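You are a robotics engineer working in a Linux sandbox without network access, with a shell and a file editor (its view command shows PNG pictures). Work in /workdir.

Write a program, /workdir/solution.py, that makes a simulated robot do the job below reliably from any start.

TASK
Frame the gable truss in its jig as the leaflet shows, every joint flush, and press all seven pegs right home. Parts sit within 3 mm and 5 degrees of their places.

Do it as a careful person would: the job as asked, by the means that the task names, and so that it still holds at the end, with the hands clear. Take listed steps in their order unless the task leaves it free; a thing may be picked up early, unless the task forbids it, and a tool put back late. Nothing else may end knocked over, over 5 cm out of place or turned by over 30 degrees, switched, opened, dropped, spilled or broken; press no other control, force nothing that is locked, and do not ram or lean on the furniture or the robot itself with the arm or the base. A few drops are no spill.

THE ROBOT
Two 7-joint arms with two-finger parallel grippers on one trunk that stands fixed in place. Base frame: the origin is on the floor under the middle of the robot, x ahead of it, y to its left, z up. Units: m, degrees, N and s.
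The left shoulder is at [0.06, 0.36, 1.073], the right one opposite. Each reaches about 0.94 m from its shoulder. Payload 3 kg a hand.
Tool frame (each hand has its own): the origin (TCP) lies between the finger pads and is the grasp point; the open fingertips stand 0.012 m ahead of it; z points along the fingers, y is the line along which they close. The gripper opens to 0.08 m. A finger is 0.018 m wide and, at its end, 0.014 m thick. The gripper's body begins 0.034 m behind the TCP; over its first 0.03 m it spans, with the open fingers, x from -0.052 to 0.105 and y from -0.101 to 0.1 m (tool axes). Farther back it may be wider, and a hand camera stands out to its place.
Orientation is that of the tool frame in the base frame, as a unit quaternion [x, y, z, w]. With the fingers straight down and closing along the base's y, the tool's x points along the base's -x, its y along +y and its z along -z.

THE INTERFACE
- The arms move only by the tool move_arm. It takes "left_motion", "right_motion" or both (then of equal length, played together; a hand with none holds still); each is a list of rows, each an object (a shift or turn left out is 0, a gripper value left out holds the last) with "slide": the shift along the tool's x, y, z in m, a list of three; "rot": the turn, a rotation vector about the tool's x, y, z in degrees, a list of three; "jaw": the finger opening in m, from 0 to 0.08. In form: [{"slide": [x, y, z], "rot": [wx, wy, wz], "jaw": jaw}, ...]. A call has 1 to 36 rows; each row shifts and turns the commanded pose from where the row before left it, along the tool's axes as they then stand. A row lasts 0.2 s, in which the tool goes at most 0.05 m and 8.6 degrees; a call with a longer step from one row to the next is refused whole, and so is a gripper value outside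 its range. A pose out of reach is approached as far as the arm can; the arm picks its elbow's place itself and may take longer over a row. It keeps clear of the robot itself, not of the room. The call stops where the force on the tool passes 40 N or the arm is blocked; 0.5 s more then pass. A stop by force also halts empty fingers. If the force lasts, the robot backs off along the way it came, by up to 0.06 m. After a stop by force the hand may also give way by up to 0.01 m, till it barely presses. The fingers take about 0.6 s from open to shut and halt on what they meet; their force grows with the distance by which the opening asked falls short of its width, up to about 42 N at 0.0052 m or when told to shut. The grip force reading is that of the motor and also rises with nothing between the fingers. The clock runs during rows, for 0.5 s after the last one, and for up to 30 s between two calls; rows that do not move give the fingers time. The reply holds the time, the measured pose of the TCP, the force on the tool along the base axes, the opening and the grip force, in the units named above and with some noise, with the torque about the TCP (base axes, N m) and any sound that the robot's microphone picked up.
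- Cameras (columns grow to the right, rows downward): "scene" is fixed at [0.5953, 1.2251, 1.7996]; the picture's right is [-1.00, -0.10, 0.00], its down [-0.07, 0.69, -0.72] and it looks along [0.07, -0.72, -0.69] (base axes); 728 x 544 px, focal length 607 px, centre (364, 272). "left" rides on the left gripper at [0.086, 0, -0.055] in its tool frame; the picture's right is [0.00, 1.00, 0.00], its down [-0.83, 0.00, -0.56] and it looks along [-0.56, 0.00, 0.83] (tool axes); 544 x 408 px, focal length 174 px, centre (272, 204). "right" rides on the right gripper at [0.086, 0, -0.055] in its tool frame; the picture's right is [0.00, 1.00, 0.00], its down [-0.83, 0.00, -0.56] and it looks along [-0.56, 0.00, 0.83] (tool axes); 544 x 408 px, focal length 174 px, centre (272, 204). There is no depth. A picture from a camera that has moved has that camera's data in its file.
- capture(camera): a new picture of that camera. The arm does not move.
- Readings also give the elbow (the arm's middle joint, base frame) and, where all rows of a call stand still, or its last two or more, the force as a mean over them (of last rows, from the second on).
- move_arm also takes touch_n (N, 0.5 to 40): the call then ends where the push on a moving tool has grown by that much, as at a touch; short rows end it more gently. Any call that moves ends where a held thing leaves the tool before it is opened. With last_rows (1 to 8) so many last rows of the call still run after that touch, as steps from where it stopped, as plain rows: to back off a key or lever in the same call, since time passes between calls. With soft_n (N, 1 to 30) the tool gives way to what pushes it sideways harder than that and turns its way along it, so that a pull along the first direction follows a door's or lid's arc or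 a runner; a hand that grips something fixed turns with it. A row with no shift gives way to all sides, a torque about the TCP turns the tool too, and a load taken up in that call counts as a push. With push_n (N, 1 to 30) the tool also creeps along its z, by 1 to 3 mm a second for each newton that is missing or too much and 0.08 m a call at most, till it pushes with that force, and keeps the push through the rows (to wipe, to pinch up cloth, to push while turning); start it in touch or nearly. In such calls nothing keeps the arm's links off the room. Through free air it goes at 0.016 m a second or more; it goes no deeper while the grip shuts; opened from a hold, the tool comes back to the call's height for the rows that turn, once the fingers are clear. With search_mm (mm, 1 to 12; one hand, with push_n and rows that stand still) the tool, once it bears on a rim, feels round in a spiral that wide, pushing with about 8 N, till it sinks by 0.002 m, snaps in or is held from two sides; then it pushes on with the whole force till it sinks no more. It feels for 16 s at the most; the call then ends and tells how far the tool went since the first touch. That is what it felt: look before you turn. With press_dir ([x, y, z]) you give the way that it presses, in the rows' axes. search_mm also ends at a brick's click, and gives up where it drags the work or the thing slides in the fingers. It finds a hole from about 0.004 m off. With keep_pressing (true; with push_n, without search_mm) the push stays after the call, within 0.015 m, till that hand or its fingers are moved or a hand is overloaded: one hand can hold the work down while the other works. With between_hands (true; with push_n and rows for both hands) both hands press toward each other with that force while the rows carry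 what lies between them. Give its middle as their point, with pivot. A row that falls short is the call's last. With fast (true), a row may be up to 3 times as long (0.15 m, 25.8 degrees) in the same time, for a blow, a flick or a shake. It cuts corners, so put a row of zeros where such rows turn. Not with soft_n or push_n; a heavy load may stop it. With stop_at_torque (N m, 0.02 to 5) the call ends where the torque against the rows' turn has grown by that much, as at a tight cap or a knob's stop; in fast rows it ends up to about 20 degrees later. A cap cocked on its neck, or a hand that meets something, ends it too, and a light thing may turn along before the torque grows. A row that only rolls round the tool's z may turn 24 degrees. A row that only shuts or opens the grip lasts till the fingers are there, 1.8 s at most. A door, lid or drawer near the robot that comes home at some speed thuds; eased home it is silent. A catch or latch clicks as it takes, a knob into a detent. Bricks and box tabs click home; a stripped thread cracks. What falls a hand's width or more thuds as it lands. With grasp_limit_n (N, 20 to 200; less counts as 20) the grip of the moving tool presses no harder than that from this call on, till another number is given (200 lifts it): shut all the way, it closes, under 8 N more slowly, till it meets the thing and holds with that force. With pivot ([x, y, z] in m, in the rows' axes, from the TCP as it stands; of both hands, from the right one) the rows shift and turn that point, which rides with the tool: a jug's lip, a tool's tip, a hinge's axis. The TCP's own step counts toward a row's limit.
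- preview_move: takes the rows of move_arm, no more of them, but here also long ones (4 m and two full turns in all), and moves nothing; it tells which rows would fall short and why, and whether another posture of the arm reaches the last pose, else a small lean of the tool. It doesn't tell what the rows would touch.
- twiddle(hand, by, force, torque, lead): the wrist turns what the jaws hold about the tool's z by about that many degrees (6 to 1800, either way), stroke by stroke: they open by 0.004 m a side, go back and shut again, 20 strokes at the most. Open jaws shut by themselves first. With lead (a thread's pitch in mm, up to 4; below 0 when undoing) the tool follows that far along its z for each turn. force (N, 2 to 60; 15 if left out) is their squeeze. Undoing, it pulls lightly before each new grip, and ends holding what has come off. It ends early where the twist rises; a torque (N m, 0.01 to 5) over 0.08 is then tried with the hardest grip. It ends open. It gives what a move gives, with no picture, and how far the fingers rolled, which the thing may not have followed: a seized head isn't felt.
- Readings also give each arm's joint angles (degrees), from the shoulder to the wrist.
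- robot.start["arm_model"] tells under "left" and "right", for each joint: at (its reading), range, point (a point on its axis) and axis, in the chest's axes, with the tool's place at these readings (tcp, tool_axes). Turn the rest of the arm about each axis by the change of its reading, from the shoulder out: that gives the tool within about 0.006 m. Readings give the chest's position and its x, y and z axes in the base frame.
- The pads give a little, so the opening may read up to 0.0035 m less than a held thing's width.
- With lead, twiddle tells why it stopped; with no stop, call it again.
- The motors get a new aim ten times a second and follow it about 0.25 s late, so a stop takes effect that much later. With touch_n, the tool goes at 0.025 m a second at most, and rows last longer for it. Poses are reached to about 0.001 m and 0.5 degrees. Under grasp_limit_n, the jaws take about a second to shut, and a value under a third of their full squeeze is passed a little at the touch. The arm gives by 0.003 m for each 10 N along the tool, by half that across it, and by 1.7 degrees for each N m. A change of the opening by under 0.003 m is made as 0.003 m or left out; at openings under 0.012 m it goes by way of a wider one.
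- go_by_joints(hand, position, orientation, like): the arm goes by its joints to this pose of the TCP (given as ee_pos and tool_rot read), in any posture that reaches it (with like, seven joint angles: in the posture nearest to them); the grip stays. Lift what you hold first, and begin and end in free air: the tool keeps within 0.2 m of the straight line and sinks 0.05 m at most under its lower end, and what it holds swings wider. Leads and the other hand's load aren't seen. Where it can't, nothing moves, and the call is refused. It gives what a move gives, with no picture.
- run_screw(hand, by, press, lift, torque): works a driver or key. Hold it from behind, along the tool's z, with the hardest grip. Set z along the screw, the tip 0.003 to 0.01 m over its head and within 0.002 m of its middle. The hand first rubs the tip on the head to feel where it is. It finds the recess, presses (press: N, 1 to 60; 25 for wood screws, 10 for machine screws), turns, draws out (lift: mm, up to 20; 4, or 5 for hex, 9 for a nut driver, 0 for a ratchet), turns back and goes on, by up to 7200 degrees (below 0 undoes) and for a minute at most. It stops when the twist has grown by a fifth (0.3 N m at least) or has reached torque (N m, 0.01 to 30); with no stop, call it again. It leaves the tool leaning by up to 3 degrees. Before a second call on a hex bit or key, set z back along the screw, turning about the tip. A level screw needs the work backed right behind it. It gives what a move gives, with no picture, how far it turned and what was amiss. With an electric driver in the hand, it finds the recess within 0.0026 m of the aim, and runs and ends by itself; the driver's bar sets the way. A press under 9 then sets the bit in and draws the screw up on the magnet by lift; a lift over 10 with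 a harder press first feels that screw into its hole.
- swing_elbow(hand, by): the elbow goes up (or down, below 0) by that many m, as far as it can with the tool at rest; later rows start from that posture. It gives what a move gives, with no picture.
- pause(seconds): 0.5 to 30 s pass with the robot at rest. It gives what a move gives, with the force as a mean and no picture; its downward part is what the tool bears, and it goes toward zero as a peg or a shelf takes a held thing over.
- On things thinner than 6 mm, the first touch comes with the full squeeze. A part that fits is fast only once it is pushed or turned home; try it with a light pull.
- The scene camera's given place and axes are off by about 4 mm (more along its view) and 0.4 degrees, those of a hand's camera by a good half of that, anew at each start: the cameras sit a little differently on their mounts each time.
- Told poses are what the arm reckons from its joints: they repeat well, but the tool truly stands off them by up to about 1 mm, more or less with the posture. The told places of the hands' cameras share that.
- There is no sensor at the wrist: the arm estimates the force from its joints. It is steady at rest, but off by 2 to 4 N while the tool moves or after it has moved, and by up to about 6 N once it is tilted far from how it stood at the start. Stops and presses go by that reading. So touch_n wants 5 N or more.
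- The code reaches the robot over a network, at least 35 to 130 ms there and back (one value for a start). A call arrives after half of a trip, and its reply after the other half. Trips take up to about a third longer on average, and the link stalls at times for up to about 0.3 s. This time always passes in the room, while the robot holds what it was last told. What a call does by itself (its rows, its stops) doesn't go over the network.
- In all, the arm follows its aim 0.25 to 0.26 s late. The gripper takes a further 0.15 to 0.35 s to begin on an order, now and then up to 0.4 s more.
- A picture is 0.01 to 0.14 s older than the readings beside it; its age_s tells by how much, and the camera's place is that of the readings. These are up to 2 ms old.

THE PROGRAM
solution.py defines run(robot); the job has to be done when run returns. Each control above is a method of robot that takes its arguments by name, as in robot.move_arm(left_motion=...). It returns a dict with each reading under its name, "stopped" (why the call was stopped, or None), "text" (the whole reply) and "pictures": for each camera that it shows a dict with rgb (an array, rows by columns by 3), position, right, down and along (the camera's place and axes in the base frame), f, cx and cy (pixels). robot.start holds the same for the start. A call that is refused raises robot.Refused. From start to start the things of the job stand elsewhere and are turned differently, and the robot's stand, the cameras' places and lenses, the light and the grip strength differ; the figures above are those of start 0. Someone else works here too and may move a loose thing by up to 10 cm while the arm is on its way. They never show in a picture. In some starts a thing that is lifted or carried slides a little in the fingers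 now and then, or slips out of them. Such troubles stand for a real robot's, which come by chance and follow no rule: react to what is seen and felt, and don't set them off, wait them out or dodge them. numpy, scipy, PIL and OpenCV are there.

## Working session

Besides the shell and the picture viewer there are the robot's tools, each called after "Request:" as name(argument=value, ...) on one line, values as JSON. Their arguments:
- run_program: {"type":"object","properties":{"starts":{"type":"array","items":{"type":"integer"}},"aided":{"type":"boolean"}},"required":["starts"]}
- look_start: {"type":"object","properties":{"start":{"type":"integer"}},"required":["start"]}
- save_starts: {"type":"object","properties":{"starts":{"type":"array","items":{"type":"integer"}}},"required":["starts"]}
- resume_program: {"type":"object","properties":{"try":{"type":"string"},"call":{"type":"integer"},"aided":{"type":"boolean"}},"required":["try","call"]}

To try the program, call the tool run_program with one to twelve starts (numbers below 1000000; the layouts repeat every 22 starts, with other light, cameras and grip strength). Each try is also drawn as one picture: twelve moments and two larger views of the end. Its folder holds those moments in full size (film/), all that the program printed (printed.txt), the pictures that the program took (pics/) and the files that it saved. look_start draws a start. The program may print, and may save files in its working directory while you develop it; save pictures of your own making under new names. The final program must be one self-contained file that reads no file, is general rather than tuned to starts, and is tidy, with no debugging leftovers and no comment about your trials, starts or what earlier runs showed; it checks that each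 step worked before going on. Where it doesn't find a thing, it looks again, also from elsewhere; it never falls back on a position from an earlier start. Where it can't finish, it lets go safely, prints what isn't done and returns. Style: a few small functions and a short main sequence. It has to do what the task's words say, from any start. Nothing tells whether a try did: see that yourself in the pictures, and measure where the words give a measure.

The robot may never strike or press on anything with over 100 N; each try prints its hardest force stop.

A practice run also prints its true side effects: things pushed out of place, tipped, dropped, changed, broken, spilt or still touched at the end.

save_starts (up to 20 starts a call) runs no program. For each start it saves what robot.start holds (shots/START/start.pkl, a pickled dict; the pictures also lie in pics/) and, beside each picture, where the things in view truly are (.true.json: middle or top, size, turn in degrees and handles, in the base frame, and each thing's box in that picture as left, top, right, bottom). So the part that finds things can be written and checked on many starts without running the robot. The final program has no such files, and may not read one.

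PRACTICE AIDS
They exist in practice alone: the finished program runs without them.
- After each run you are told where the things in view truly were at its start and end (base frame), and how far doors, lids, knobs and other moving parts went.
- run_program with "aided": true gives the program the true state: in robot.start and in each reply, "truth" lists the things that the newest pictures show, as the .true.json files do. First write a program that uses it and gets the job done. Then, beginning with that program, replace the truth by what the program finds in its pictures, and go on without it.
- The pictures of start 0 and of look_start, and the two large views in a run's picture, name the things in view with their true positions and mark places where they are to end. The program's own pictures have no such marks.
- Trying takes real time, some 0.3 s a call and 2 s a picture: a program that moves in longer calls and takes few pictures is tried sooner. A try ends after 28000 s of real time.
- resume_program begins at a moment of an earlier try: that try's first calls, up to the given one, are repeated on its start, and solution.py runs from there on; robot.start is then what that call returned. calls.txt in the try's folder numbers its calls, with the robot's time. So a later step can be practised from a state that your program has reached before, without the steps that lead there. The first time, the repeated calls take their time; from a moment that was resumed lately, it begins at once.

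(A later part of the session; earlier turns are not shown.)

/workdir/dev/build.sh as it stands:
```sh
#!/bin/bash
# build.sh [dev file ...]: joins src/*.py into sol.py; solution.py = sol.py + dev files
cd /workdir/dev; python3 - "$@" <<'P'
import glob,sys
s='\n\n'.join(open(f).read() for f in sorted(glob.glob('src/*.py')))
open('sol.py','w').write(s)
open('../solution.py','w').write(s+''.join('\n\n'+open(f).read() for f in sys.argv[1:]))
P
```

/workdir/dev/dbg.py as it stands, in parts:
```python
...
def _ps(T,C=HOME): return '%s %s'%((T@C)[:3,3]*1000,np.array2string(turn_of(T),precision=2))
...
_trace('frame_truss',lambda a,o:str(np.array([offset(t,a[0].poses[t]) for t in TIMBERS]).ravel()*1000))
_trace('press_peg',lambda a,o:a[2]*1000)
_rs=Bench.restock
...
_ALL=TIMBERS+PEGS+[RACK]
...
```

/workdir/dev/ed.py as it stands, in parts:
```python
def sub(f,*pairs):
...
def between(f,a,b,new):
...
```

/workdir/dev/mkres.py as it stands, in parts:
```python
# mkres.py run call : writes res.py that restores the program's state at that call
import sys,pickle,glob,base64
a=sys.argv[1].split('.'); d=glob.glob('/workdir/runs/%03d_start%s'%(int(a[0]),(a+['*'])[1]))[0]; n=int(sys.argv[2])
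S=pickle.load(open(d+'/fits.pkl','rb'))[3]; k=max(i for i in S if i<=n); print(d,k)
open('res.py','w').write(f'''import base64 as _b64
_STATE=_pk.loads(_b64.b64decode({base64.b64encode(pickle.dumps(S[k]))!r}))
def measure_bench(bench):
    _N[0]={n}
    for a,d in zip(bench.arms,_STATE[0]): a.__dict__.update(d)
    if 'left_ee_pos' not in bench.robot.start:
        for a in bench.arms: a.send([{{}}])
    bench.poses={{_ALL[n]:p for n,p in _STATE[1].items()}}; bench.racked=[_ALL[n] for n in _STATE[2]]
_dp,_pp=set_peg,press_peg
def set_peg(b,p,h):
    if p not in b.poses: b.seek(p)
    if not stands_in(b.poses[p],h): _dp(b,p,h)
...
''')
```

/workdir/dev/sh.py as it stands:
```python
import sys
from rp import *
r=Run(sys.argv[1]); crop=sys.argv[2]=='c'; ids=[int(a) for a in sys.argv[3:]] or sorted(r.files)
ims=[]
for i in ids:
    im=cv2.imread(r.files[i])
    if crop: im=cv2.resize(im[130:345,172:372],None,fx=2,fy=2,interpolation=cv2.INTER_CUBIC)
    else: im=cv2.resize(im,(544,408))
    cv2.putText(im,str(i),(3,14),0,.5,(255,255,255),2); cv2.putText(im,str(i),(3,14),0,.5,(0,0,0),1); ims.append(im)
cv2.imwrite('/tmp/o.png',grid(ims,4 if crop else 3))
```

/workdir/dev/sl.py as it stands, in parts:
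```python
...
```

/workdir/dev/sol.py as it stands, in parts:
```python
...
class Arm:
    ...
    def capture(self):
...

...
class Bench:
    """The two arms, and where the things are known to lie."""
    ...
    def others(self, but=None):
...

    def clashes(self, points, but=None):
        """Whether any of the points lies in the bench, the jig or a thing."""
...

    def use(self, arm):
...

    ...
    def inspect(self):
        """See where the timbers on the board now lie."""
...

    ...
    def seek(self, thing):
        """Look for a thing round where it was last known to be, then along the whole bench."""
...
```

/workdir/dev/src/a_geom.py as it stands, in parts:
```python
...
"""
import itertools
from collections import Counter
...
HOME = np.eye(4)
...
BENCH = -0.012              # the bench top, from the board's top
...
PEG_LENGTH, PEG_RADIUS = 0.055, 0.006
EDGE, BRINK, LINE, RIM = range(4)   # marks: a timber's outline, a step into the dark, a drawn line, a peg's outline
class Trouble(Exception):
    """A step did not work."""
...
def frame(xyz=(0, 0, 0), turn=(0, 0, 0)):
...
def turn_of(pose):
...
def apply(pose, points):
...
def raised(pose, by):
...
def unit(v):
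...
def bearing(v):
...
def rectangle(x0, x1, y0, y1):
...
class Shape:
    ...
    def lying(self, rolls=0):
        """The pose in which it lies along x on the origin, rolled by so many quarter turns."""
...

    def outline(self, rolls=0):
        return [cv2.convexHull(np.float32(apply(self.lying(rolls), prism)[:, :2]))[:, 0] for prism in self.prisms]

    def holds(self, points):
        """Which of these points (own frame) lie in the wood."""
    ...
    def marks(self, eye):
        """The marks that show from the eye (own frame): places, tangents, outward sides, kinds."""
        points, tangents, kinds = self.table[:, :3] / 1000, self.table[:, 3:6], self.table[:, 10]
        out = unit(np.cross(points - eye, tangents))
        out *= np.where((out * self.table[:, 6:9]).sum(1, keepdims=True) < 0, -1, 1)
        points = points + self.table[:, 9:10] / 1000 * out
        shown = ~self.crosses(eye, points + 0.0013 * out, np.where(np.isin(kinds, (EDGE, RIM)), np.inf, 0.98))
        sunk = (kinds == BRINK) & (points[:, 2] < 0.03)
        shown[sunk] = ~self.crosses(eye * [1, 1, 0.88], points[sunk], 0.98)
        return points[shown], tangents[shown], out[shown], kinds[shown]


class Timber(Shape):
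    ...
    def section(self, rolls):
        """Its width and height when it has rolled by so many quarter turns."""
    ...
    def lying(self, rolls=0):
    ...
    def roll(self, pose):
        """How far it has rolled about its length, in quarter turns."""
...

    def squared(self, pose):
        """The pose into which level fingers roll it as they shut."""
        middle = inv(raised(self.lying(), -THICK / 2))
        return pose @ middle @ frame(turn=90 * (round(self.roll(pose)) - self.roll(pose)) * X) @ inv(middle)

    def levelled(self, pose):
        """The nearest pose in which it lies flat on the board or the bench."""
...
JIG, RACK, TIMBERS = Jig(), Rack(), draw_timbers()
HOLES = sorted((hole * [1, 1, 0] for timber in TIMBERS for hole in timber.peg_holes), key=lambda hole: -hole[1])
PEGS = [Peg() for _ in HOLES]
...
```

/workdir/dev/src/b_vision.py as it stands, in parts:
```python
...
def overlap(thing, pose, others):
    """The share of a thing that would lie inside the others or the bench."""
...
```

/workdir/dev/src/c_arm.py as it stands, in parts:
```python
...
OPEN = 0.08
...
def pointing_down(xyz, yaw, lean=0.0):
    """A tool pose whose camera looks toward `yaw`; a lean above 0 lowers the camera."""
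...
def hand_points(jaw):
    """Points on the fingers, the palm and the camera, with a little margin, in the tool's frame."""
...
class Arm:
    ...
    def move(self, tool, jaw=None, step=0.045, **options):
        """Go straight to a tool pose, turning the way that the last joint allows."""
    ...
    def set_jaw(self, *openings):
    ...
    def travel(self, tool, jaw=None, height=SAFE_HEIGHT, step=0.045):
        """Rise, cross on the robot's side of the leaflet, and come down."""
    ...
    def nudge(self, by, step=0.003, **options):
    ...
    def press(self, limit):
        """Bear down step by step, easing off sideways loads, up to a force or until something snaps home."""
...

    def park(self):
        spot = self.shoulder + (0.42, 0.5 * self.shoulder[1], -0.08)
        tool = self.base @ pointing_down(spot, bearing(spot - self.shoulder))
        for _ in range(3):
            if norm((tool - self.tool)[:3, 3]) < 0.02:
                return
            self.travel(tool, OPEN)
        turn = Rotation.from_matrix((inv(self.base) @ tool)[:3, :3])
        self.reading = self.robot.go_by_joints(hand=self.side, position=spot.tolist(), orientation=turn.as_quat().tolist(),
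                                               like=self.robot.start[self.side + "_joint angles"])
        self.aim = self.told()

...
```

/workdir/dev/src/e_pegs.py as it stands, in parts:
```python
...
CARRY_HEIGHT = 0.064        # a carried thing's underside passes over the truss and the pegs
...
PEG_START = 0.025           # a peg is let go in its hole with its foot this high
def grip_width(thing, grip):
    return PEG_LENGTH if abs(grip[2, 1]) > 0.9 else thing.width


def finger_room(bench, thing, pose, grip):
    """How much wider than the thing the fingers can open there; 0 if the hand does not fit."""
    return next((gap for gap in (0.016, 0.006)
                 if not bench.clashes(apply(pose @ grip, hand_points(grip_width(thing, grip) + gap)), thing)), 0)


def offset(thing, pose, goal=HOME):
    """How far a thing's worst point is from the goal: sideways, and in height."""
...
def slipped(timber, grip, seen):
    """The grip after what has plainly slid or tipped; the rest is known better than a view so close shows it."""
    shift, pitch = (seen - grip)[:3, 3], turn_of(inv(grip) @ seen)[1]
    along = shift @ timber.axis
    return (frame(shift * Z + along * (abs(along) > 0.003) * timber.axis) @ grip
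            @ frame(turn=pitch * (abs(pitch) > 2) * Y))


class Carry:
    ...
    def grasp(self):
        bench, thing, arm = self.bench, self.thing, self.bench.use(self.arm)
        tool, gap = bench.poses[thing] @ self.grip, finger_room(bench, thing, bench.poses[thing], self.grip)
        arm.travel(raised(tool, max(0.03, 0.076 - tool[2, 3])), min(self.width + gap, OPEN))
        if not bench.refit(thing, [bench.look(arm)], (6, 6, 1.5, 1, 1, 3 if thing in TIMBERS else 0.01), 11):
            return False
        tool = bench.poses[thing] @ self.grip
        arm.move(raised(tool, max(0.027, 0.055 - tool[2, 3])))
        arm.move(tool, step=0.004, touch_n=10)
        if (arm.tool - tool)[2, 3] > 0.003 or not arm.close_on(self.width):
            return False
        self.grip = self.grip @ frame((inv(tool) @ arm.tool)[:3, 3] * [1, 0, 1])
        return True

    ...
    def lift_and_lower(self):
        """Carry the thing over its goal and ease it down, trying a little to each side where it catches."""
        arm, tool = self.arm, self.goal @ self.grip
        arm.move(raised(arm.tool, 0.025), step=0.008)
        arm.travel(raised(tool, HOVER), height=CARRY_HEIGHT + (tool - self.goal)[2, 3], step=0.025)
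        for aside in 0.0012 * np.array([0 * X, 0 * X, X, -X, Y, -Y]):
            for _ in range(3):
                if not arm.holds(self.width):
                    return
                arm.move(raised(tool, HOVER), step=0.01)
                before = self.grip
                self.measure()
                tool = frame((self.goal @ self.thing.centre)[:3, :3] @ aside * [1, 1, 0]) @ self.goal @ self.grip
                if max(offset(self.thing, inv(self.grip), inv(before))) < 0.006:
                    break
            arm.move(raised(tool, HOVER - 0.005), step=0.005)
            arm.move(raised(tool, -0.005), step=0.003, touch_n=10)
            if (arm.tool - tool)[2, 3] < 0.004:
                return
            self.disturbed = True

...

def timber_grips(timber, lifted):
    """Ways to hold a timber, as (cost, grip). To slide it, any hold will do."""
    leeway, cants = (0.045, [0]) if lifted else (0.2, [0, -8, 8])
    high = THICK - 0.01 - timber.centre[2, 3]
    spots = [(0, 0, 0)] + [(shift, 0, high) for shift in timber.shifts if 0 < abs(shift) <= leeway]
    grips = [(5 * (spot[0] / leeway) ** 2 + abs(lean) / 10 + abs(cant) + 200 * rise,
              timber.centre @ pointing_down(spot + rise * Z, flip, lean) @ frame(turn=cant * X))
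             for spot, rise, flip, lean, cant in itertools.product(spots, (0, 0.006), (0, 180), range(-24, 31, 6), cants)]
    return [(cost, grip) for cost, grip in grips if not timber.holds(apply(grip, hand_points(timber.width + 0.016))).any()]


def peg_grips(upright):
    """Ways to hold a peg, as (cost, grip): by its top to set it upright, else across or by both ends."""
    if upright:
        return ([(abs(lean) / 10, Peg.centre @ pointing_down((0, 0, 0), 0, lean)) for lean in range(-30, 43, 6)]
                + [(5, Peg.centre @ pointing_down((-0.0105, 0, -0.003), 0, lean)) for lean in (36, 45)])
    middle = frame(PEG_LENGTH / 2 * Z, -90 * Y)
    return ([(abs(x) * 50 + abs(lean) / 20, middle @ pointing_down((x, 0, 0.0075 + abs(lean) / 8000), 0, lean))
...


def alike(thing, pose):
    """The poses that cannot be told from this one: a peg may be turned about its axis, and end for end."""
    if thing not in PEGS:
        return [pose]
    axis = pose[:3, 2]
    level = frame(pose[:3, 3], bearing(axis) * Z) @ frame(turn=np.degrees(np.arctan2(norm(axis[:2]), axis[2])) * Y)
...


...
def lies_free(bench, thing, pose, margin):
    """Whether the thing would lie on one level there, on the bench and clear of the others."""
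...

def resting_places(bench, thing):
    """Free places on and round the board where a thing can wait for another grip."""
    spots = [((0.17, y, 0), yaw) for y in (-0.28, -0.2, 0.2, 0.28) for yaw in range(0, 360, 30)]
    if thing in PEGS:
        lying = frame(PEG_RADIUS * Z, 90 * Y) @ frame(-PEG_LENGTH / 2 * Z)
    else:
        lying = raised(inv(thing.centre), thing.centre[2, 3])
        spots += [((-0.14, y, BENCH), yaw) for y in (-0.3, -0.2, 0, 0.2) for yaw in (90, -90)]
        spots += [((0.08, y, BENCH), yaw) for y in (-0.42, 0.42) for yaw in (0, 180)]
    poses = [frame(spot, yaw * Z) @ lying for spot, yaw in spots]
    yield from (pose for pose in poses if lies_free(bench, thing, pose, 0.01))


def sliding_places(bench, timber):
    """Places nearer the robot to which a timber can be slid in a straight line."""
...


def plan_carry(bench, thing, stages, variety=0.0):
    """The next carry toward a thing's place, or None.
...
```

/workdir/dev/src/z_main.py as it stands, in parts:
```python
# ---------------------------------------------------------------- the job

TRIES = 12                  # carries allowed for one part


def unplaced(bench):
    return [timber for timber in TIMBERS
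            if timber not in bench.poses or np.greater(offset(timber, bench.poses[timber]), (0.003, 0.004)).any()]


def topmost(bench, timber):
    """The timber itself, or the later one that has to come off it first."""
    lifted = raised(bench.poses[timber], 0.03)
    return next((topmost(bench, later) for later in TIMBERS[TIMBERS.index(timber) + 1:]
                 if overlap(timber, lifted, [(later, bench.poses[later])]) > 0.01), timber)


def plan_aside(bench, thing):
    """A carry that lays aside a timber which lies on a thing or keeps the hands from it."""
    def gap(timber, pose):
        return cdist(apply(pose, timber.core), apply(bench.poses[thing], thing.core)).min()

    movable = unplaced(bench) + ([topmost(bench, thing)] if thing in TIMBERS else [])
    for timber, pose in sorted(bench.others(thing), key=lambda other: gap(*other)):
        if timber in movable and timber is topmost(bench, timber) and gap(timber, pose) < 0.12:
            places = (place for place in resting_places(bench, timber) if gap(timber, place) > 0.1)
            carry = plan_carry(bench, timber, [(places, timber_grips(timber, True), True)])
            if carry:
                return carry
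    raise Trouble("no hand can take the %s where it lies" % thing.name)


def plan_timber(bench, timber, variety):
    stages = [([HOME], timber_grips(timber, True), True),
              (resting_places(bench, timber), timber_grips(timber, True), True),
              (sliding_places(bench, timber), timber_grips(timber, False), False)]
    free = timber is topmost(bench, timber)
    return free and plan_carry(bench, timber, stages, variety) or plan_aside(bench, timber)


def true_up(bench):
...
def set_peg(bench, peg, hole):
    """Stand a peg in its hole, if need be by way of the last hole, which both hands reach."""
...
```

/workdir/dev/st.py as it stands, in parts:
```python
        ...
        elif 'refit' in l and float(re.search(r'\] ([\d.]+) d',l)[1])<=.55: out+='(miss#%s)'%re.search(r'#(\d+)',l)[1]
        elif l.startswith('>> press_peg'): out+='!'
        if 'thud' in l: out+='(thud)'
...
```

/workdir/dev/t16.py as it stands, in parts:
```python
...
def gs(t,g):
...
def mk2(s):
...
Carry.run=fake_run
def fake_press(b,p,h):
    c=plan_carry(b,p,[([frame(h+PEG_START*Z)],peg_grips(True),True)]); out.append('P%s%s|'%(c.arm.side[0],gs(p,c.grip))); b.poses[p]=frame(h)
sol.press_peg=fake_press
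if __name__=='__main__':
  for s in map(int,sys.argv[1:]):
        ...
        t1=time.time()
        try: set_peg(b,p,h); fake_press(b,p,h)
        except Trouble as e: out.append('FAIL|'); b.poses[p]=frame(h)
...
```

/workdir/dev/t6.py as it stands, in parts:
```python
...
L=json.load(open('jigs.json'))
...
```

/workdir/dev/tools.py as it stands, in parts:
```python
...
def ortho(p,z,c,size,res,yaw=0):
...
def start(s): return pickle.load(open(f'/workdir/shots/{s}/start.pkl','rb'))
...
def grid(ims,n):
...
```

View /tmp/o.png

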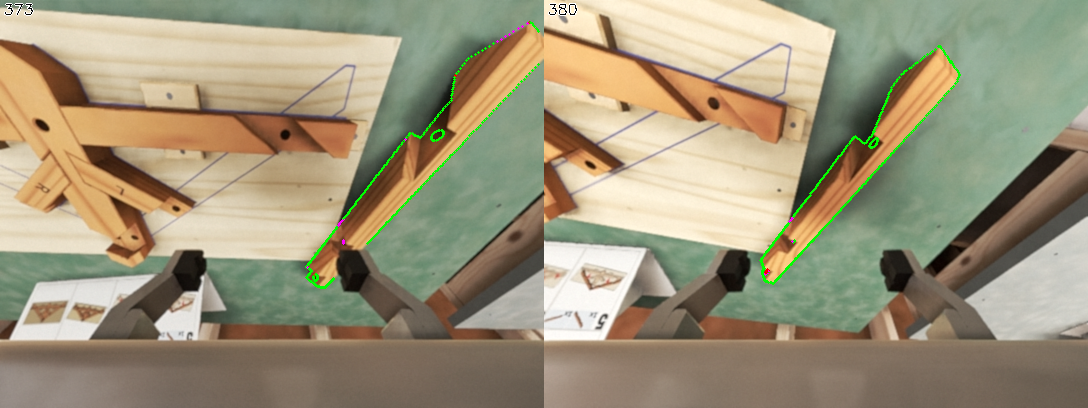

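```bash
cd /workdir/dev; python3 - <<'E'
from ed import *
sub('src/a_geom.py','''        return points[shown], tangents''','''        shown &= (kinds != BRINK) | (abs(unit(points - eye)[:, 2]) > 0.3)
        return points[shown], tangents''')
E
./build.sh dbg.py; python3 t27.py 17.8:4:373,375,378,380 17.5:1:71,73,75,77 17.5:2:108,110,112,114 17.9:4:149,151,153,155
cat > t28.py <<'E'
from t6 import *
from tools import ortho,grid
ims=[]
for s in range(22):
    p=start(s)['pictures']['scene']; c=np.array(L[str(s)][:2])
    im=ortho(p,.74,c+[.1,0],(.9,1.7),.005)
    px=lambda x,y:(int(170-y/.005),int(90-(x-.1)/.005))
    cv2.rectangle(im,px(.3,.53),px(-.21,-.53),(0,0,255),1); ims.append(im)
cv2.imwrite('/tmp/o.png',grid(ims,4))
E
python3 t28.py
```

```text
15 12 12 16 55 56 15 80 80 80 14 19 49 | 17.8 left rafter 0.81 (array([109.9, 420.5,  13.3]), -95, 2) 25s
18 14 14 13 37 36 14 14 17 17 57 57 57 | 17.8 right rafter 0.57 (array([106.5, 411.2,   4.5]), 176, 2) 25s
98 | 17.5 king post 0.98 (array([103.5, 500.1,  15. ]), 0, 0) 2s
98 | 17.5 left strut 0.98 (array([-170.5,  490.5,   15.3]), 0, 0) 1s
18 56 29 11 40 41 13 40 40 15 65 66 22 | 17.5 right strut 0.66 (array([-170.8,  485.4,   -5.4]), -179, -17) 12s
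99 | 17.9 left rafter 0.99 (array([146.3, 414.4,  15.3]), 1, 0) 2s
77 80 82 80 19 7 8 9 29 17 24 25 24 | 17.9 right rafter 0.82 (array([103.6, 413.8,  14.2]), -4, 0) 24s
```

View /tmp/o.png

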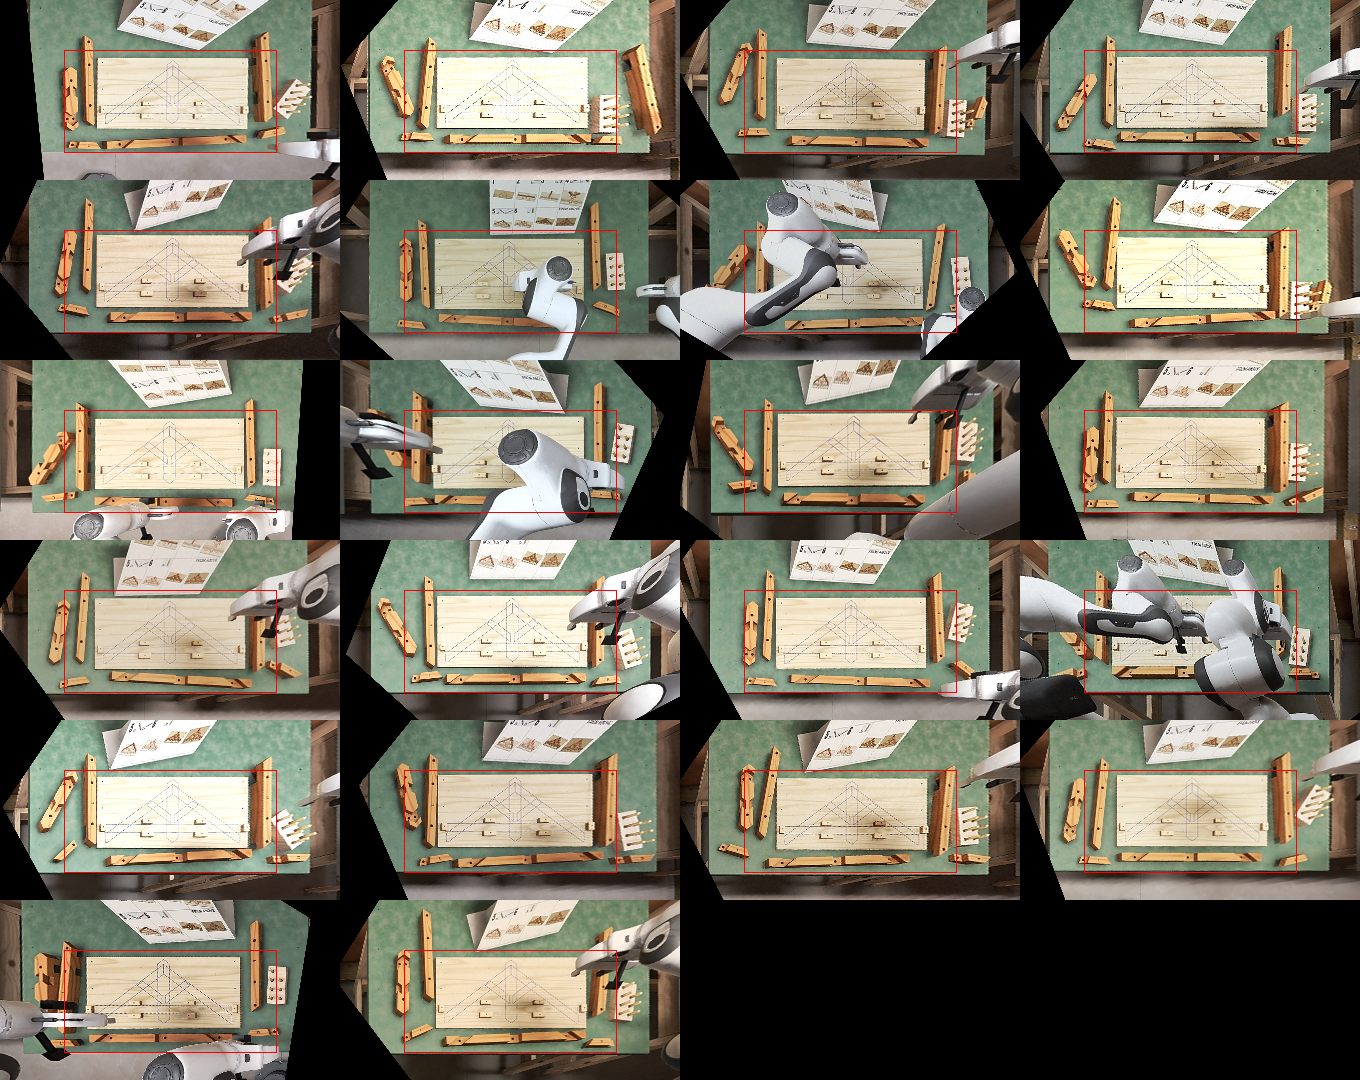

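```bash
cd /workdir/dev; python3 - <<'E'
from ed import *
sub('src/e_pegs.py',
'return PEG_LENGTH if abs(grip[2, 1]) > 0.9','return thing.height if abs(grip[2, 1]) > 0.9',
'''    return next((gap for gap in (0.016, 0.006)
''','''    askew = thing in TIMBERS and abs(turn_of(inv(bench.poses[thing]) @ thing.squared(bench.poses[thing]))).max() > 8
    return next((gap for gap in (0.016 + 0.014 * askew, 0.016, 0.006)
''',
'''        tool, gap = bench.poses[thing] @ self.grip, finger_room(bench, thing, bench.poses[thing], self.grip)
''','''        pose = thing.squared(bench.poses[thing])
        tool, gap = pose @ self.grip, finger_room(bench, thing, pose, self.grip)
''','''        tool = bench.poses[thing] @ self.grip
''','''        tool = thing.squared(bench.poses[thing]) @ self.grip
''',
'''    return (frame(shift * Z + along * (abs(along) > 0.003) * timber.axis) @ grip
            @ frame(turn=pitch * (abs(pitch) > 2) * Y))
''','''    shift -= (shift @ grip[:3, 1]) * grip[:3, 1] + along * (abs(along) < 0.003) * timber.axis
    return frame(shift) @ grip @ frame(turn=pitch * (abs(pitch) > 2) * Y)
''',
'''    if thing not in PEGS:
        return [pose]
''','''    if thing not in PEGS:
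        return [thing.squared(pose)]
''',
'''    if carry:
        bench.poses[thing] = start''','''    if carry and thing in PEGS:
        bench.poses[thing] = start''',
'''height=CARRY_HEIGHT + (tool - self.goal)[2, 3], step=0.025)''','''height=CARRY_HEIGHT + hang, step=0.025)''',
'''        arm.move(raised(arm.tool, 0.025), step=0.008)
''','''        hang = tool[2, 3] - apply(self.goal, np.vstack(self.thing.prisms))[:, 2].min()
        arm.move(raised(arm.tool, 0.025), step=0.008)
''',
'''frame((self.goal @ self.thing.centre)[:3, :3] @ aside * [1, 1, 0]) @ self.goal''','''frame(frame(turn=bearing(tool[:, 0]) * Z)[:3, :3] @ aside) @ self.goal''',
'[0 * X, 0 * X, X, -X, Y, -Y]','[0 * X, 0 * X, -X, X, Y, -Y]')
between('src/e_pegs.py','def timber_grips(','def peg_grips','''def timber_grips(timber, pose, lifted):
    """Ways to hold a timber that lies like this, as (cost, grip). To slide it, any hold will do."""
    rolls = round(timber.roll(pose))
    lying, (width, height) = timber.lying(rolls), timber.section(rolls)
    leeway, cants = (0.045, [0]) if lifted else (0.2, [0, -8, 8])
    spots = [(shift, 0, height - 0.01) for shift in (timber.solid if rolls else timber.shifts) if abs(shift) <= leeway]
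    spots += [] if rolls or 0 in timber.shifts else [(0, 0, timber.centre[2, 3])]
    grips = [(5 * (spot[0] / leeway) ** 2 + abs(lean) / 10 + abs(cant) + 200 * rise,
              inv(lying) @ pointing_down(spot + rise * Z, flip, lean) @ frame(turn=cant * X))
             for spot, rise, flip, lean, cant in itertools.product(spots, (0, 0.006), (0, 180), range(-24, 31, 6), cants)]
    return [(cost, grip) for cost, grip in grips if not timber.holds(apply(grip, hand_points(width + 0.016))).any()]


''')
between('src/e_pegs.py','def resting_places(','def sliding_places','''def resting_places(bench, thing):
    """Free places on and round the board where a thing can wait for another grip."""
    spots = [((0.17, y, 0), yaw) for y in (-0.28, -0.2, 0.2, 0.28) for yaw in range(0, 360, 30)]
    rolls = round(thing.roll(bench.poses[thing])) if thing in TIMBERS else 0
    if thing in TIMBERS:
        front, side = (-0.172, 0.47) if rolls else (-0.14, 0.42)
        spots += [((x, y, z), yaw) for x, z in ((front, BENCH), (0.13, 0)) for y in (-0.3, -0.2, 0, 0.2) for yaw in (90, -90)]
        spots += [((0.08, y, BENCH), yaw) for y in (-side, side) for yaw in (0, 180)]
    poses = [frame(spot, yaw * Z) @ thing.lying(rolls) for spot, yaw in spots]
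    yield from (pose for pose in poses if lies_free(bench, thing, pose, 0.01))


''')
sub('src/a_geom.py','''    def outline(self, rolls=0):''','''    def squared(self, pose):
        """The pose into which level fingers roll it as they shut."""
        return pose

    def outline(self, rolls=0):''','''        """The pose into which level fingers roll it as they shut."""
        middle''','''        middle''')
open('src/z_main.py','w').write('''# ---------------------------------------------------------------- the job

TRIES = 14                  # carries allowed for one part


def unplaced(bench):
    return [timber for timber in TIMBERS
            if timber not in bench.poses or np.greater(offset(timber, bench.poses[timber]), (0.003, 0.004)).any()]


def topmost(bench, timber):
    """The timber itself, or the later one that has to come off it first."""
    lifted = raised(bench.poses[timber], 0.03)
    return next((topmost(bench, later) for later in TIMBERS[TIMBERS.index(timber) + 1:]
                 if overlap(timber, lifted, [(later, bench.poses[later])]) > 0.01), timber)


def stage(bench, timber, goals, lifted=True):
    return goals, timber_grips(timber, bench.poses[timber], lifted), lifted


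def plan_aside(bench, thing):
    """A carry that lays aside a timber which lies on a thing or keeps the hands from it."""
    def gap(timber, pose):
        return cdist(apply(pose, timber.core), apply(bench.poses[thing], thing.core)).min()

    movable = unplaced(bench) + ([topmost(bench, thing)] if thing in TIMBERS else [])
    for timber, pose in sorted(bench.others(thing), key=lambda other: gap(*other)):
        if timber in movable and timber is topmost(bench, timber) and gap(timber, pose) < 0.1:
            places = (place for place in resting_places(bench, timber) if gap(timber, place) > 0.1)
            carry = plan_carry(bench, timber, [stage(bench, timber, places)])
            if carry:
                return carry
    raise Trouble("no hand can take the %s where it lies" % thing.name)


def plan_timber(bench, timber, goals, variety):
    stages = [stage(bench, timber, goals), stage(bench, timber, resting_places(bench, timber)),
              stage(bench, timber, sliding_places(bench, timber), lifted=False)]
    free = timber is topmost(bench, timber)
    return free and plan_carry(bench, timber, stages, variety) or plan_aside(bench, timber)


def plan_tip(bench, timber, pose):
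    """How shut fingertips can push a rolled timber over its edge, as (arm, tool poses, where it lands), or None."""
    rolls = round(timber.roll(pose))
    (width, height), way = timber.section(rolls), np.sign(rolls)
    edge = pose @ inv(timber.lying(rolls)) @ frame((timber.solid[0], way * width / 2, 0), 90 * way * Z)
    landed = edge @ frame(turn=90 * Y) @ inv(edge) @ pose
    if offset(timber, pose, timber.levelled(pose))[1] > 0.003 or not lies_free(bench, timber, landed, 0.005):
        return None
    arc = [apply(edge @ frame(ahead * X + 0.012 * Z, angle * Y), (-width, 0, height - 0.009))
           for ahead, angle in zip((-0.022, *np.linspace(-0.009, -0.002, 6)), (0, *np.linspace(0, 75, 6)))]
    ways = [(arm, [pointing_down(point, bearing(edge[:, 0]) + flip) for point in arc], landed)
            for arm in bench.arms for flip in (0, 180)]
    strains = [np.inf if bench.clashes(np.vstack([apply(tool, hand_points(0)) for tool in tools]), timber)
               else max(map(arm.strain, tools)) for arm, tools, _ in ways]
    return ways[np.argmin(strains)] if min(strains) < np.inf else None


def tip_over(bench, timber, arm, tools, landed):
    bench.use(arm).travel(raised(tools[0], 0.045), 0)
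    for tool in tools:
        if arm.move(tool, step=0.004, touch_n=12):
            break
    arm.move(raised(arm.tool, 0.06), step=0.012)
    bench.poses[timber] = landed
    bench.seek(timber)


def advance(bench, timber, variety):
    """One step toward a timber's place. One that has fallen over is brought to a free spot and tipped back first."""
    goals = [HOME]
    if round(timber.roll(bench.poses[timber])):
        tip = plan_tip(bench, timber, bench.poses[timber])
        if tip:
            return tip_over(bench, timber, *tip)
        goals = [place for place in resting_places(bench, timber) if plan_tip(bench, timber, place)]
    carry = plan_timber(bench, timber, goals, variety)
    carry.run()
    if carry.disturbed or not unplaced(bench):
        bench.inspect()


def true_up(bench):
    """Slide a timber that lies a little off right onto its lines, unless a later one already holds it there."""
    for timber in TIMBERS[:4]:
        sideways, height = offset(timber, bench.poses[timber])
        if 0.0014 < sideways < 0.012 and height < 0.004 and topmost(bench, timber) in unplaced(bench) + [timber]:
            carry = plan_carry(bench, timber, [stage(bench, timber, [HOME], lifted=False)])
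            if carry:
                carry.run()


def frame_truss(bench):
    """Lay the timbers in the leaflet's order; one that is pushed out of its place is freed and laid again."""
    tries = Counter()
    while unplaced(bench):
        timber = unplaced(bench)[0]
        tries[timber] += 1
        if tries[timber] > TRIES:
            raise Trouble("the %s would not go into its place" % timber.name)
        advance(bench, timber, max(0, tries[timber] - 2))
        true_up(bench)


def stands_in(pose, hole):
    ends = apply(pose, [0 * Z, PEG_LENGTH * Z]) - hole
    return norm(ends[:, :2], axis=1).max() < 0.008 and ends[:, 2].min() < 0.031


def press_peg(bench, carry, hole):
    """Push a peg that stands in its hole with the shut fingertips. Returns whether it went right home."""
    arm, tool = bench.use(carry.arm), carry.goal @ carry.grip
    tool[:3, 3] = hole + PEG_LENGTH * Z - 0.013 * tool[:3, 2]
    arm.snaps = 0
    for _ in range(3):
        arm.travel(raised(tool, 0.035), 0)
        arm.move(raised(tool, 0.008), step=0.003, touch_n=8)
        arm.press(33)
        home = -0.006 < (arm.tool - tool)[2, 3] < (0.007 if arm.snaps else 0.002)
        arm.move(raised(tool, 0.035), step=0.02)
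        if home:
            return True
    return False


def drive_peg(bench, peg, hole):
    """Stand a peg in its hole, if need be by way of the last hole, which both hands reach, and press it home."""
    for tries in range(TRIES):
        stages = [([frame(hole + PEG_START * Z)], peg_grips(True), True),
                  ([frame(HOLES[-1] + PEG_START * Z)], peg_grips(True), True),
                  (resting_places(bench, peg), peg_grips(False), True)]
        (plan_carry(bench, peg, stages, max(0, tries - 1)) or plan_aside(bench, peg)).run()
        if stands_in(bench.poses[peg], hole):
            carry = plan_carry(bench, peg, stages[:1])
            if carry and press_peg(bench, carry, hole):
                bench.poses[peg] = frame(hole)
                return
            bench.seek(peg)
    raise Trouble("a peg would not go home")


def run(robot):
    bench, driven = Bench(robot), 0
    try:
        measure_bench(bench)
        frame_truss(bench)
        for peg, hole in zip(PEGS, HOLES):
            drive_peg(bench, peg, hole)
            driven += 1
    except (Trouble, robot.Refused) as trouble:
        left = [timber.name for timber in unplaced(bench)] + ["%d of the pegs" % (len(PEGS) - driven)]
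        print("Stopped: %s. Not in place: %s." % (trouble, ", ".join(left)))
    for arm in bench.arms:
        with contextlib.suppress(robot.Refused):
            arm.set_down()
            arm.park()
''')
sub('src/a_geom.py','import itertools','import contextlib\nimport itertools')
sub('src/c_arm.py','''    def park(self):''','''    def set_down(self):
        """Lower whatever the hand still holds until it rests, and let go."""
        if self.jaw == 0 and self.width > 0.005:
            self.nudge(-self.tool[2, 3] * Z, touch_n=10)
            self.set_jaw(min(self.width + 0.008, OPEN))

    def park(self):''')
between('mkres.py','_dp,_pp=set_peg',"''')",'''_dp=drive_peg
def drive_peg(b,p,h):
    if p not in b.poses: b.seek(p)
    if norm(b.poses[p]-frame(h))>1e-6: _dp(b,p,h)
''')
sub('mkres.py','''for n in _STATE[2]]
''','''for n in _STATE[2]]
    for t in TIMBERS:
        if t not in bench.poses: bench.poses[t]=_STATE[3][_ALL.index(t)]; bench.seek(t)
''','pickle.dumps(S[k])','pickle.dumps(S[k]+(last,))',"; print(d,k)","; print(d,k); last={}\nfor i in sorted(S):\n    if i<=n: last.update(S[i][1])")
between('t16.py','def fake_press','if __name__','''def fake_press(b,c,h):
    out.append('P%s%s|'%(c.arm.side[0],gs(c.thing,c.grip))); return True
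sol.press_peg=fake_press
def fake_tip(b,t,arm,tools,landed): out.append('TIP'+arm.side[0]); b.poses[t]=landed
sol.tip_over=fake_tip
''')
sub('t16.py','set_peg(b,p,h); fake_press(b,p,h)','drive_peg(b,p,h)')
sub('dbg.py',"lambda a,o:a[2]*1000)","lambda a,o:(a[2]*1000,o))\n_trace('tip_over',lambda a,o:(a[1].name,a[2].side))")
sub('st.py',"out+='!'","out+='!' if 'False' not in l else '(NOTHOME)'\n        elif l.startswith('>> tip_over'): out+=' TIP'")
E
./build.sh dbg.py; python3 t16.py 0 12 13 18
cat > t29.py <<'E'
# planner with each timber rolled where it lies
import t16,sys
from t16 import *
for s in map(int,sys.argv[1:]):
  line=[]
  for k,t in enumerate(TIMBERS):
    for rolls in (1,-1,2):
      b,J,th=mk2(s); t16.out=out=[]; b.inspect=lambda:0
      for u in TIMBERS[:k]: b.poses[u]=HOME
      b.poses[t]=t.levelled(b.poses[t])@inv(t.lying())@t.lying(rolls)
      try:
        for i in range(9):
            if t in unplaced(b): advance(b,t,0)
        r='%d'%len(out) if t not in unplaced(b) else 'LOOP'+' '.join(out)
      except Trouble: r='FAIL(%s)'%' '.join(out)
      line.append(r)
    line.append('|')
  print(s,' '.join(line),flush=True)
E
time python3 t29.py 0 8 12 18
```

```text
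0 TBl KPl LSl RSr RSl+0/+6 LRl-15/+6 RRr+0/+6 r l+0/+6 Pl| r l+0/+6 Pl| r l+0/+24 Pl+0/+24| r+0/+12 Pl| r l+0/+24 Pl+0/+24| r+0/+24 Pl+0/+18| r Pr| 5.0 0.5
12 TBl KPl-96/+12S KPl+0/+6 LSl RSl+0/-6 LRl-90/+0S LRl RRl+15/+12^ l+0/+12 Pl| r l Pl| l+0/+24 Pl| r l Pl| r l Pl| r l Pl| r Pl| 26.6 0.5
13 TBl KPl+0/+12 LSl RSl+0/+12 LRl RRr+0/+6 r l+0/+6 Pl| r l+0/+6 Pl| r l+0/+24 Pl+0/+24| r+0/+12 Pl| r l+0/+24 Pl+0/+24| r+0/+24 Pl+0/+12| r Pr| 4.3 0.4
18 TBl LRl-45/+12^ KPl-130/+12S KPl LSl RSl RSl LRl RRl+0/+6^ l Pl| l+0/+12 Pl| l+0/+6 Pl| l+0/+24 Pl| l+0/+12 Pl| r l Pl| r Pl| 13.0 0.5
0 3 3 5 | 3 2 7 | 3 2 5 | 3 3 5 | 3 3 5 | 4 3 6 |
8 3 3 5 | 2 3 4 | 2 2 3 | 3 3 5 | 2 3 3 | 3 3 5 |
12 3 3 5 | 4 4 6 | 3 2 4 | 2 2 3 | FAIL() FAIL() 6 | 3 3 5 |
18 3 3 4 | 4 4 6 | 2 2 4 | 3 3 4 | 3 4 5 | 2 3 4 |
real	2m45.217s
user	2m39.088s
sys	0m0.232s
```

```bash
cd /workdir/dev; cat > ex5.py <<'E'
def _run(robot):
    b=Bench(robot); measure_bench(b); t=TIMBERS[4]
    for i in range(5):
        if round(t.roll(b.poses[t])): advance(b,t,0)
    print(t.roll(b.poses[t]),_ps(b.poses[t],t.centre))
E
python3 mkres.py 17.8 372; ./build.sh dbg.py res.py ex5.py
```

```text
/workdir/runs/017_start8 372
```

Request:
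resume_program(try="017_start8", call=372)

```text
start 8: the program ran to its end; ended at 1423 s after 249 calls; force stops 0; side effects: none; picture: runs/019_start8/film.png
truly, at the start (base frame, m): tie beam middle [0.487, 0.165, 0.759], turned -91.0 degrees; king post middle [0.701, 0.725, 0.759], turned -33.0 degrees; left strut middle [0.512, 0.685, 0.759], turned 98.0 degrees; right strut middle [0.499, -0.3, 0.759], turned -101.0 degrees; left rafter middle [0.758, 0.572, 0.759], turned 0.0 degrees; right rafter middle [0.77, -0.258, 0.759], turned 1.0 degrees; oak peg middle [0.592, -0.338, 0.775], turned -92.0 degrees; oak peg middle [0.635, -0.339, 0.775], turned -92.0 degrees; oak peg middle [0.678, -0.341, 0.775], turned -92.0 degrees; oak peg middle [0.721, -0.342, 0.775], turned -92.0 degrees; oak peg middle [0.591, -0.38, 0.775], turned -92.0 degrees; oak peg middle [0.634, -0.381, 0.775], turned -92.0 degrees; oak peg middle [0.677, -0.383, 0.775], turned -92.0 degrees; peg block middle [0.656, -0.361, 0.754], turned -92.0 degrees
truly, at the end (base frame, m): tie beam middle [0.644, 0.15, 0.771], turned 90.0 degrees; king post middle [0.731, 0.15, 0.771], turned 0.0 degrees; left strut middle [0.728, 0.208, 0.771], turned -127.0 degrees; right strut middle [0.73, 0.091, 0.771], turned -54.0 degrees; left rafter middle [0.725, 0.588, 0.759], turned 0.0 degrees; right rafter middle [0.77, -0.258, 0.759], turned 1.0 degrees; oak peg middle [0.592, -0.338, 0.775], turned -92.0 degrees; oak peg middle [0.635, -0.339, 0.775], turned -92.0 degrees; oak peg middle [0.678, -0.341, 0.775], turned -92.0 degrees; oak peg middle [0.721, -0.342, 0.775], turned -92.0 degrees; oak peg middle [0.591, -0.38, 0.775], turned -92.0 degrees; oak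 peg middle [0.634, -0.381, 0.775], turned -92.0 degrees; oak peg middle [0.677, -0.383, 0.775], turned -92.0 degrees; peg block middle [0.656, -0.361, 0.754], turned -92.0 degrees
-0.9880482377440463 [ 80.1 446.9   6.3] [-81.78  41.18  41.45]
real s 1016
```

```bash
cd /workdir/dev; python3 st.py 19 | sed 's/(seek[^)]*)//g'; python3 sl.py 19 372 440 f | grep -v "best_fit (RR" | awk '/best_fit/{if(++n%13!=8)next}1' | cut -c1-130 | head -70
```

```text
019_start8 620  LRl. TIP TIP LRr(miss#33)(miss#53)(miss#72) TIP
373 l travel [37.8 245.9 180] w79.7 F [0.5 -0.3 0.6]
375 l travel [176.9 245.6 179.9] w79.7 F [0.3 0.5 1.1]
377 l travel [99.3 377.8 179.9] w79.7 F [0.1 0.1 0.3]
378 l travel [158.3 377 180.2] w79.7 F [0.0 0.7 -0.1]
380 l travel [37.1 385 180.7] w79.7 F [1.3 0.0 -0.1]
>> best_fit (LR [374 376 379 381] 0.78 [109.9 420.4 13.4] [-78.38 55.05 24.74])
>> plan_carry (LR left [0 -9 -9] lean 0 y+0 [168 451 163] [-82.9 41.45 41.45] True)
382 l travel [107.1 412.4 94.2] w53.7 F [-0.5 0.7 0.4]
383 l travel [107 412.3 76.2] w53.7 F [1.4 0.9 0.6]
fit#5 LR [384] 0.95 d [-1 -0.7 -0.5] [-0.36 0.14 -0.1] at [36.9 256.3 -13.9] [-78.65 55.28 24.47]
385 l grasp [105.4 412.1 54.9] w53.7 F [1.0 -0.2 1.3]
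386 l grasp [105.5 411.2 24.2] w53.7 F [0.3 2.0 1.2]
387 l close_on [105.7 412.1 23.6] w38.1 F [0.0 0.4 0.4]
388 l lower [105.6 412.7 48.2] w38.1 F [0.9 -0.2 -1.9]
389 l travel [105.1 412.6 91.5] w38.1 F [-0.4 1.7 -1.5]
390 l travel [79.9 470.4 90.8] w38.1 F [0.0 0.6 -0.8]
391 l travel [80.1 469.3 66] w38.1 F [-0.7 1.7 -1.4]
392 l lower [80.1 469.4 66.1] w38.1 F [-0.7 1.7 -1.4]
fit#7 LR [393] 1.00 d [0.2 1.4 0] [-0.58 0.01 -0.26] at [9.1 314.8 28] [-83.65 41.73 40.92]
fit#8 LR [393] 1.00 d [0.4 1.4 0] [-0.56 -0.02 -0.21] at [9.3 314.8 28] [-83.62 41.74 40.99]
394 l lower [79.7 469.8 62.6] w38.1 F [0.2 1.1 -1.5]
395 l lower [80.1 469.6 15] w38.1 F [-0.9 -0.8 2.5]
396 l let_go [80 469.5 15.1] w44.0 F [0.7 0.1 -0.9]
397 l let_go [80 469.5 102.7] w44.0 F [1.1 -0.7 0.1]
fit#10 LR [398] 0.98 d [-1.5 -1.4 -0.6] [-0.35 0.15 -0.62] at [6.6 314 -21.7] [-83.35 41.49 40.89]
fit#11 LR [398] 0.98 d [0.1 0.1 0] [0 0 -0.22] at [6.8 314 -21.1] [-82.89 41.4 41.15]
399 l travel [79.2 510.2 96] w0.0 F [0.8 0.6 1.1]
400 l travel [78.2 509.8 73.3] w0.0 F [1.3 -0.2 0.2]
401 l tip_over [78.9 509.7 28.7] w0.0 F [0.8 -0.1 0.6]
402 l tip_over [78.7 496.7 29.3] w0.0 F [0.9 0.7 0.4]
403 l tip_over [78.9 485.8 38.1] w0.0 F [0.3 1.8 0.9]
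404 l tip_over [78.3 474.9 43.3] w0.0 F [0.7 1.2 0.9]
405 l tip_over [78.4 461.4 47.4] w0.0 F [0.7 1.2 -0.6]
406 l tip_over [78.6 448.1 47.3] w0.0 F [1.8 -0.2 0.5]
407 l tip_over [78.6 434.8 43.3] w0.0 F [-0.6 1.2 1.0]
408 l tip_over [78.6 434.5 103.7] w0.0 F [1.5 -0.4 -1.3]
409 l travel [28.5 360.6 180.5] w79.9 F [0.0 0.8 1.0]
411 l travel [168.7 357.4 180.1] w79.9 F [-0.4 0.0 0.9]
413 l travel [99.7 357.9 181.1] w79.9 F [0.7 -0.7 0.5]
414 l travel [99.1 480.4 180.6] w79.9 F [0.1 -0.9 1.2]
415 l travel [132.5 479.1 179.5] w79.9 F [1.1 1.5 0.4]
417 l travel [28.4 501.2 180.1] w79.9 F [0.2 0.1 0.3]
>> best_fit (LR [410 412 416 418] 0.76 [80.3 468 5.9] [-82.34 41.42 41.36])
>> tip_over (LR left)
419 l travel [80.9 500.8 95.8] w0.0 F [1.1 0.7 1.9]
420 l travel [80.4 500.2 72.8] w0.0 F [-0.3 0.2 1.6]
421 l tip_over [80.9 499.7 27.8] w0.0 F [1.8 1.0 1.0]
422 l tip_over [80.7 486.6 27.5] w0.0 F [1.3 -0.5 -0.9]
423 l tip_over [80.7 477.5 36.4] w0.0 F [2.2 0.0 0.8]
424 l tip_over [80.6 464.8 43.6] w0.0 F [0.0 0.5 0.2]
425 l tip_over [80.4 451.8 46.9] w0.0 F [0.4 -1.3 1.4]
426 l tip_over [80.4 437.7 47.7] w0.0 F [0.0 0.7 1.7]
427 l tip_over [80.6 423.8 45] w0.0 F [-0.4 1.1 0.3]
428 l tip_over [80.3 423.8 104.3] w0.0 F [-1.0 0.6 0.1]
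429 l travel [29.9 351.4 180.1] w80.1 F [0.5 -0.8 2.0]
431 l travel [170.5 347.9 179.8] w80.1 F [0.4 -1.4 0.1]
433 l travel [99.7 348.6 180.3] w80.1 F [-0.1 0.8 1.1]
434 l travel [99.3 470.7 179.5] w80.1 F [0.4 1.2 0.5]
435 l travel [133.4 470.8 180] w80.1 F [0.5 -0.5 0.1]
437 l travel [29.2 490.6 180.9] w80.1 F [0.8 1.1 0.9]
>> best_fit (LR [430 432 436 438] 0.54 [80.4 455.9 6.2] [-82.02 41.22 41.44])
439 l travel [-164.2 390.8 239.5] w80.1 F [0.4 -0.4 1.3]
440 r travel [-29.3 -618.6 180.5] w80.1 F [0.2 -1.8 0.5]
```

```bash
cd /workdir/dev; cat > ex5.py <<'E'
def _run(robot):
    b=Bench(robot); measure_bench(b); t=TIMBERS[4]
    arm,tools,landed=plan_tip(b,t,b.poses[t])
    b.use(arm).travel(raised(tools[0], 0.045), 0)
    for tool in tools:
        arm.move(tool, step=0.004, touch_n=12); arm.capture()
E
python3 mkres.py 19 398; ./build.sh dbg.py res.py ex5.py; sed -n '1,2p;26,27p' ../runs/019_start8/calls.txt; wc -l ../runs/019_start8/calls.txt
```

```text
/workdir/runs/019_start8 397
1 4.7 s move_arm
2 8.5 s move_arm
26 51.1 s capture
27 56.1 s move_arm
621 ../runs/019_start8/calls.txt
```

Request:
resume_program(try="019_start8", call=398)

```text
start 8: the program ran to its end; ended at 812 s after 16 calls; force stops 0; side effects: none; picture: runs/020_start8/film.png
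truly, at the start (base frame, m): tie beam middle [0.487, 0.165, 0.759], turned -91.0 degrees; king post middle [0.701, 0.725, 0.759], turned -33.0 degrees; left strut middle [0.512, 0.685, 0.759], turned 98.0 degrees; right strut middle [0.499, -0.3, 0.759], turned -101.0 degrees; left rafter middle [0.758, 0.572, 0.759], turned 0.0 degrees; right rafter middle [0.77, -0.258, 0.759], turned 1.0 degrees; oak peg middle [0.592, -0.338, 0.775], turned -92.0 degrees; oak peg middle [0.635, -0.339, 0.775], turned -92.0 degrees; oak peg middle [0.678, -0.341, 0.775], turned -92.0 degrees; oak peg middle [0.721, -0.342, 0.775], turned -92.0 degrees; oak peg middle [0.591, -0.38, 0.775], turned -92.0 degrees; oak peg middle [0.634, -0.381, 0.775], turned -92.0 degrees; oak peg middle [0.677, -0.383, 0.775], turned -92.0 degrees; peg block middle [0.656, -0.361, 0.754], turned -92.0 degrees
truly, at the end (base frame, m): tie beam middle [0.644, 0.15, 0.771], turned 90.0 degrees; king post middle [0.731, 0.15, 0.771], turned 0.0 degrees; left strut middle [0.728, 0.208, 0.771], turned -127.0 degrees; right strut middle [0.73, 0.091, 0.771], turned -54.0 degrees; left rafter middle [0.724, 0.606, 0.759], turned 0.0 degrees; right rafter middle [0.77, -0.258, 0.759], turned 1.0 degrees; oak peg middle [0.592, -0.338, 0.775], turned -92.0 degrees; oak peg middle [0.635, -0.339, 0.775], turned -92.0 degrees; oak peg middle [0.678, -0.341, 0.775], turned -92.0 degrees; oak peg middle [0.721, -0.342, 0.775], turned -92.0 degrees; oak peg middle [0.591, -0.38, 0.775], turned -92.0 degrees; oak peg middle [0.634, -0.381, 0.775], turned -92.0 degrees; oak peg middle [0.677, -0.383, 0.775], turned -92.0 degrees; peg block middle [0.656, -0.361, 0.754], turned -92.0 degrees
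real s 21
```

```bash
cd /workdir/dev; python3 sh.py 20 c
```

```text
(no output)
```

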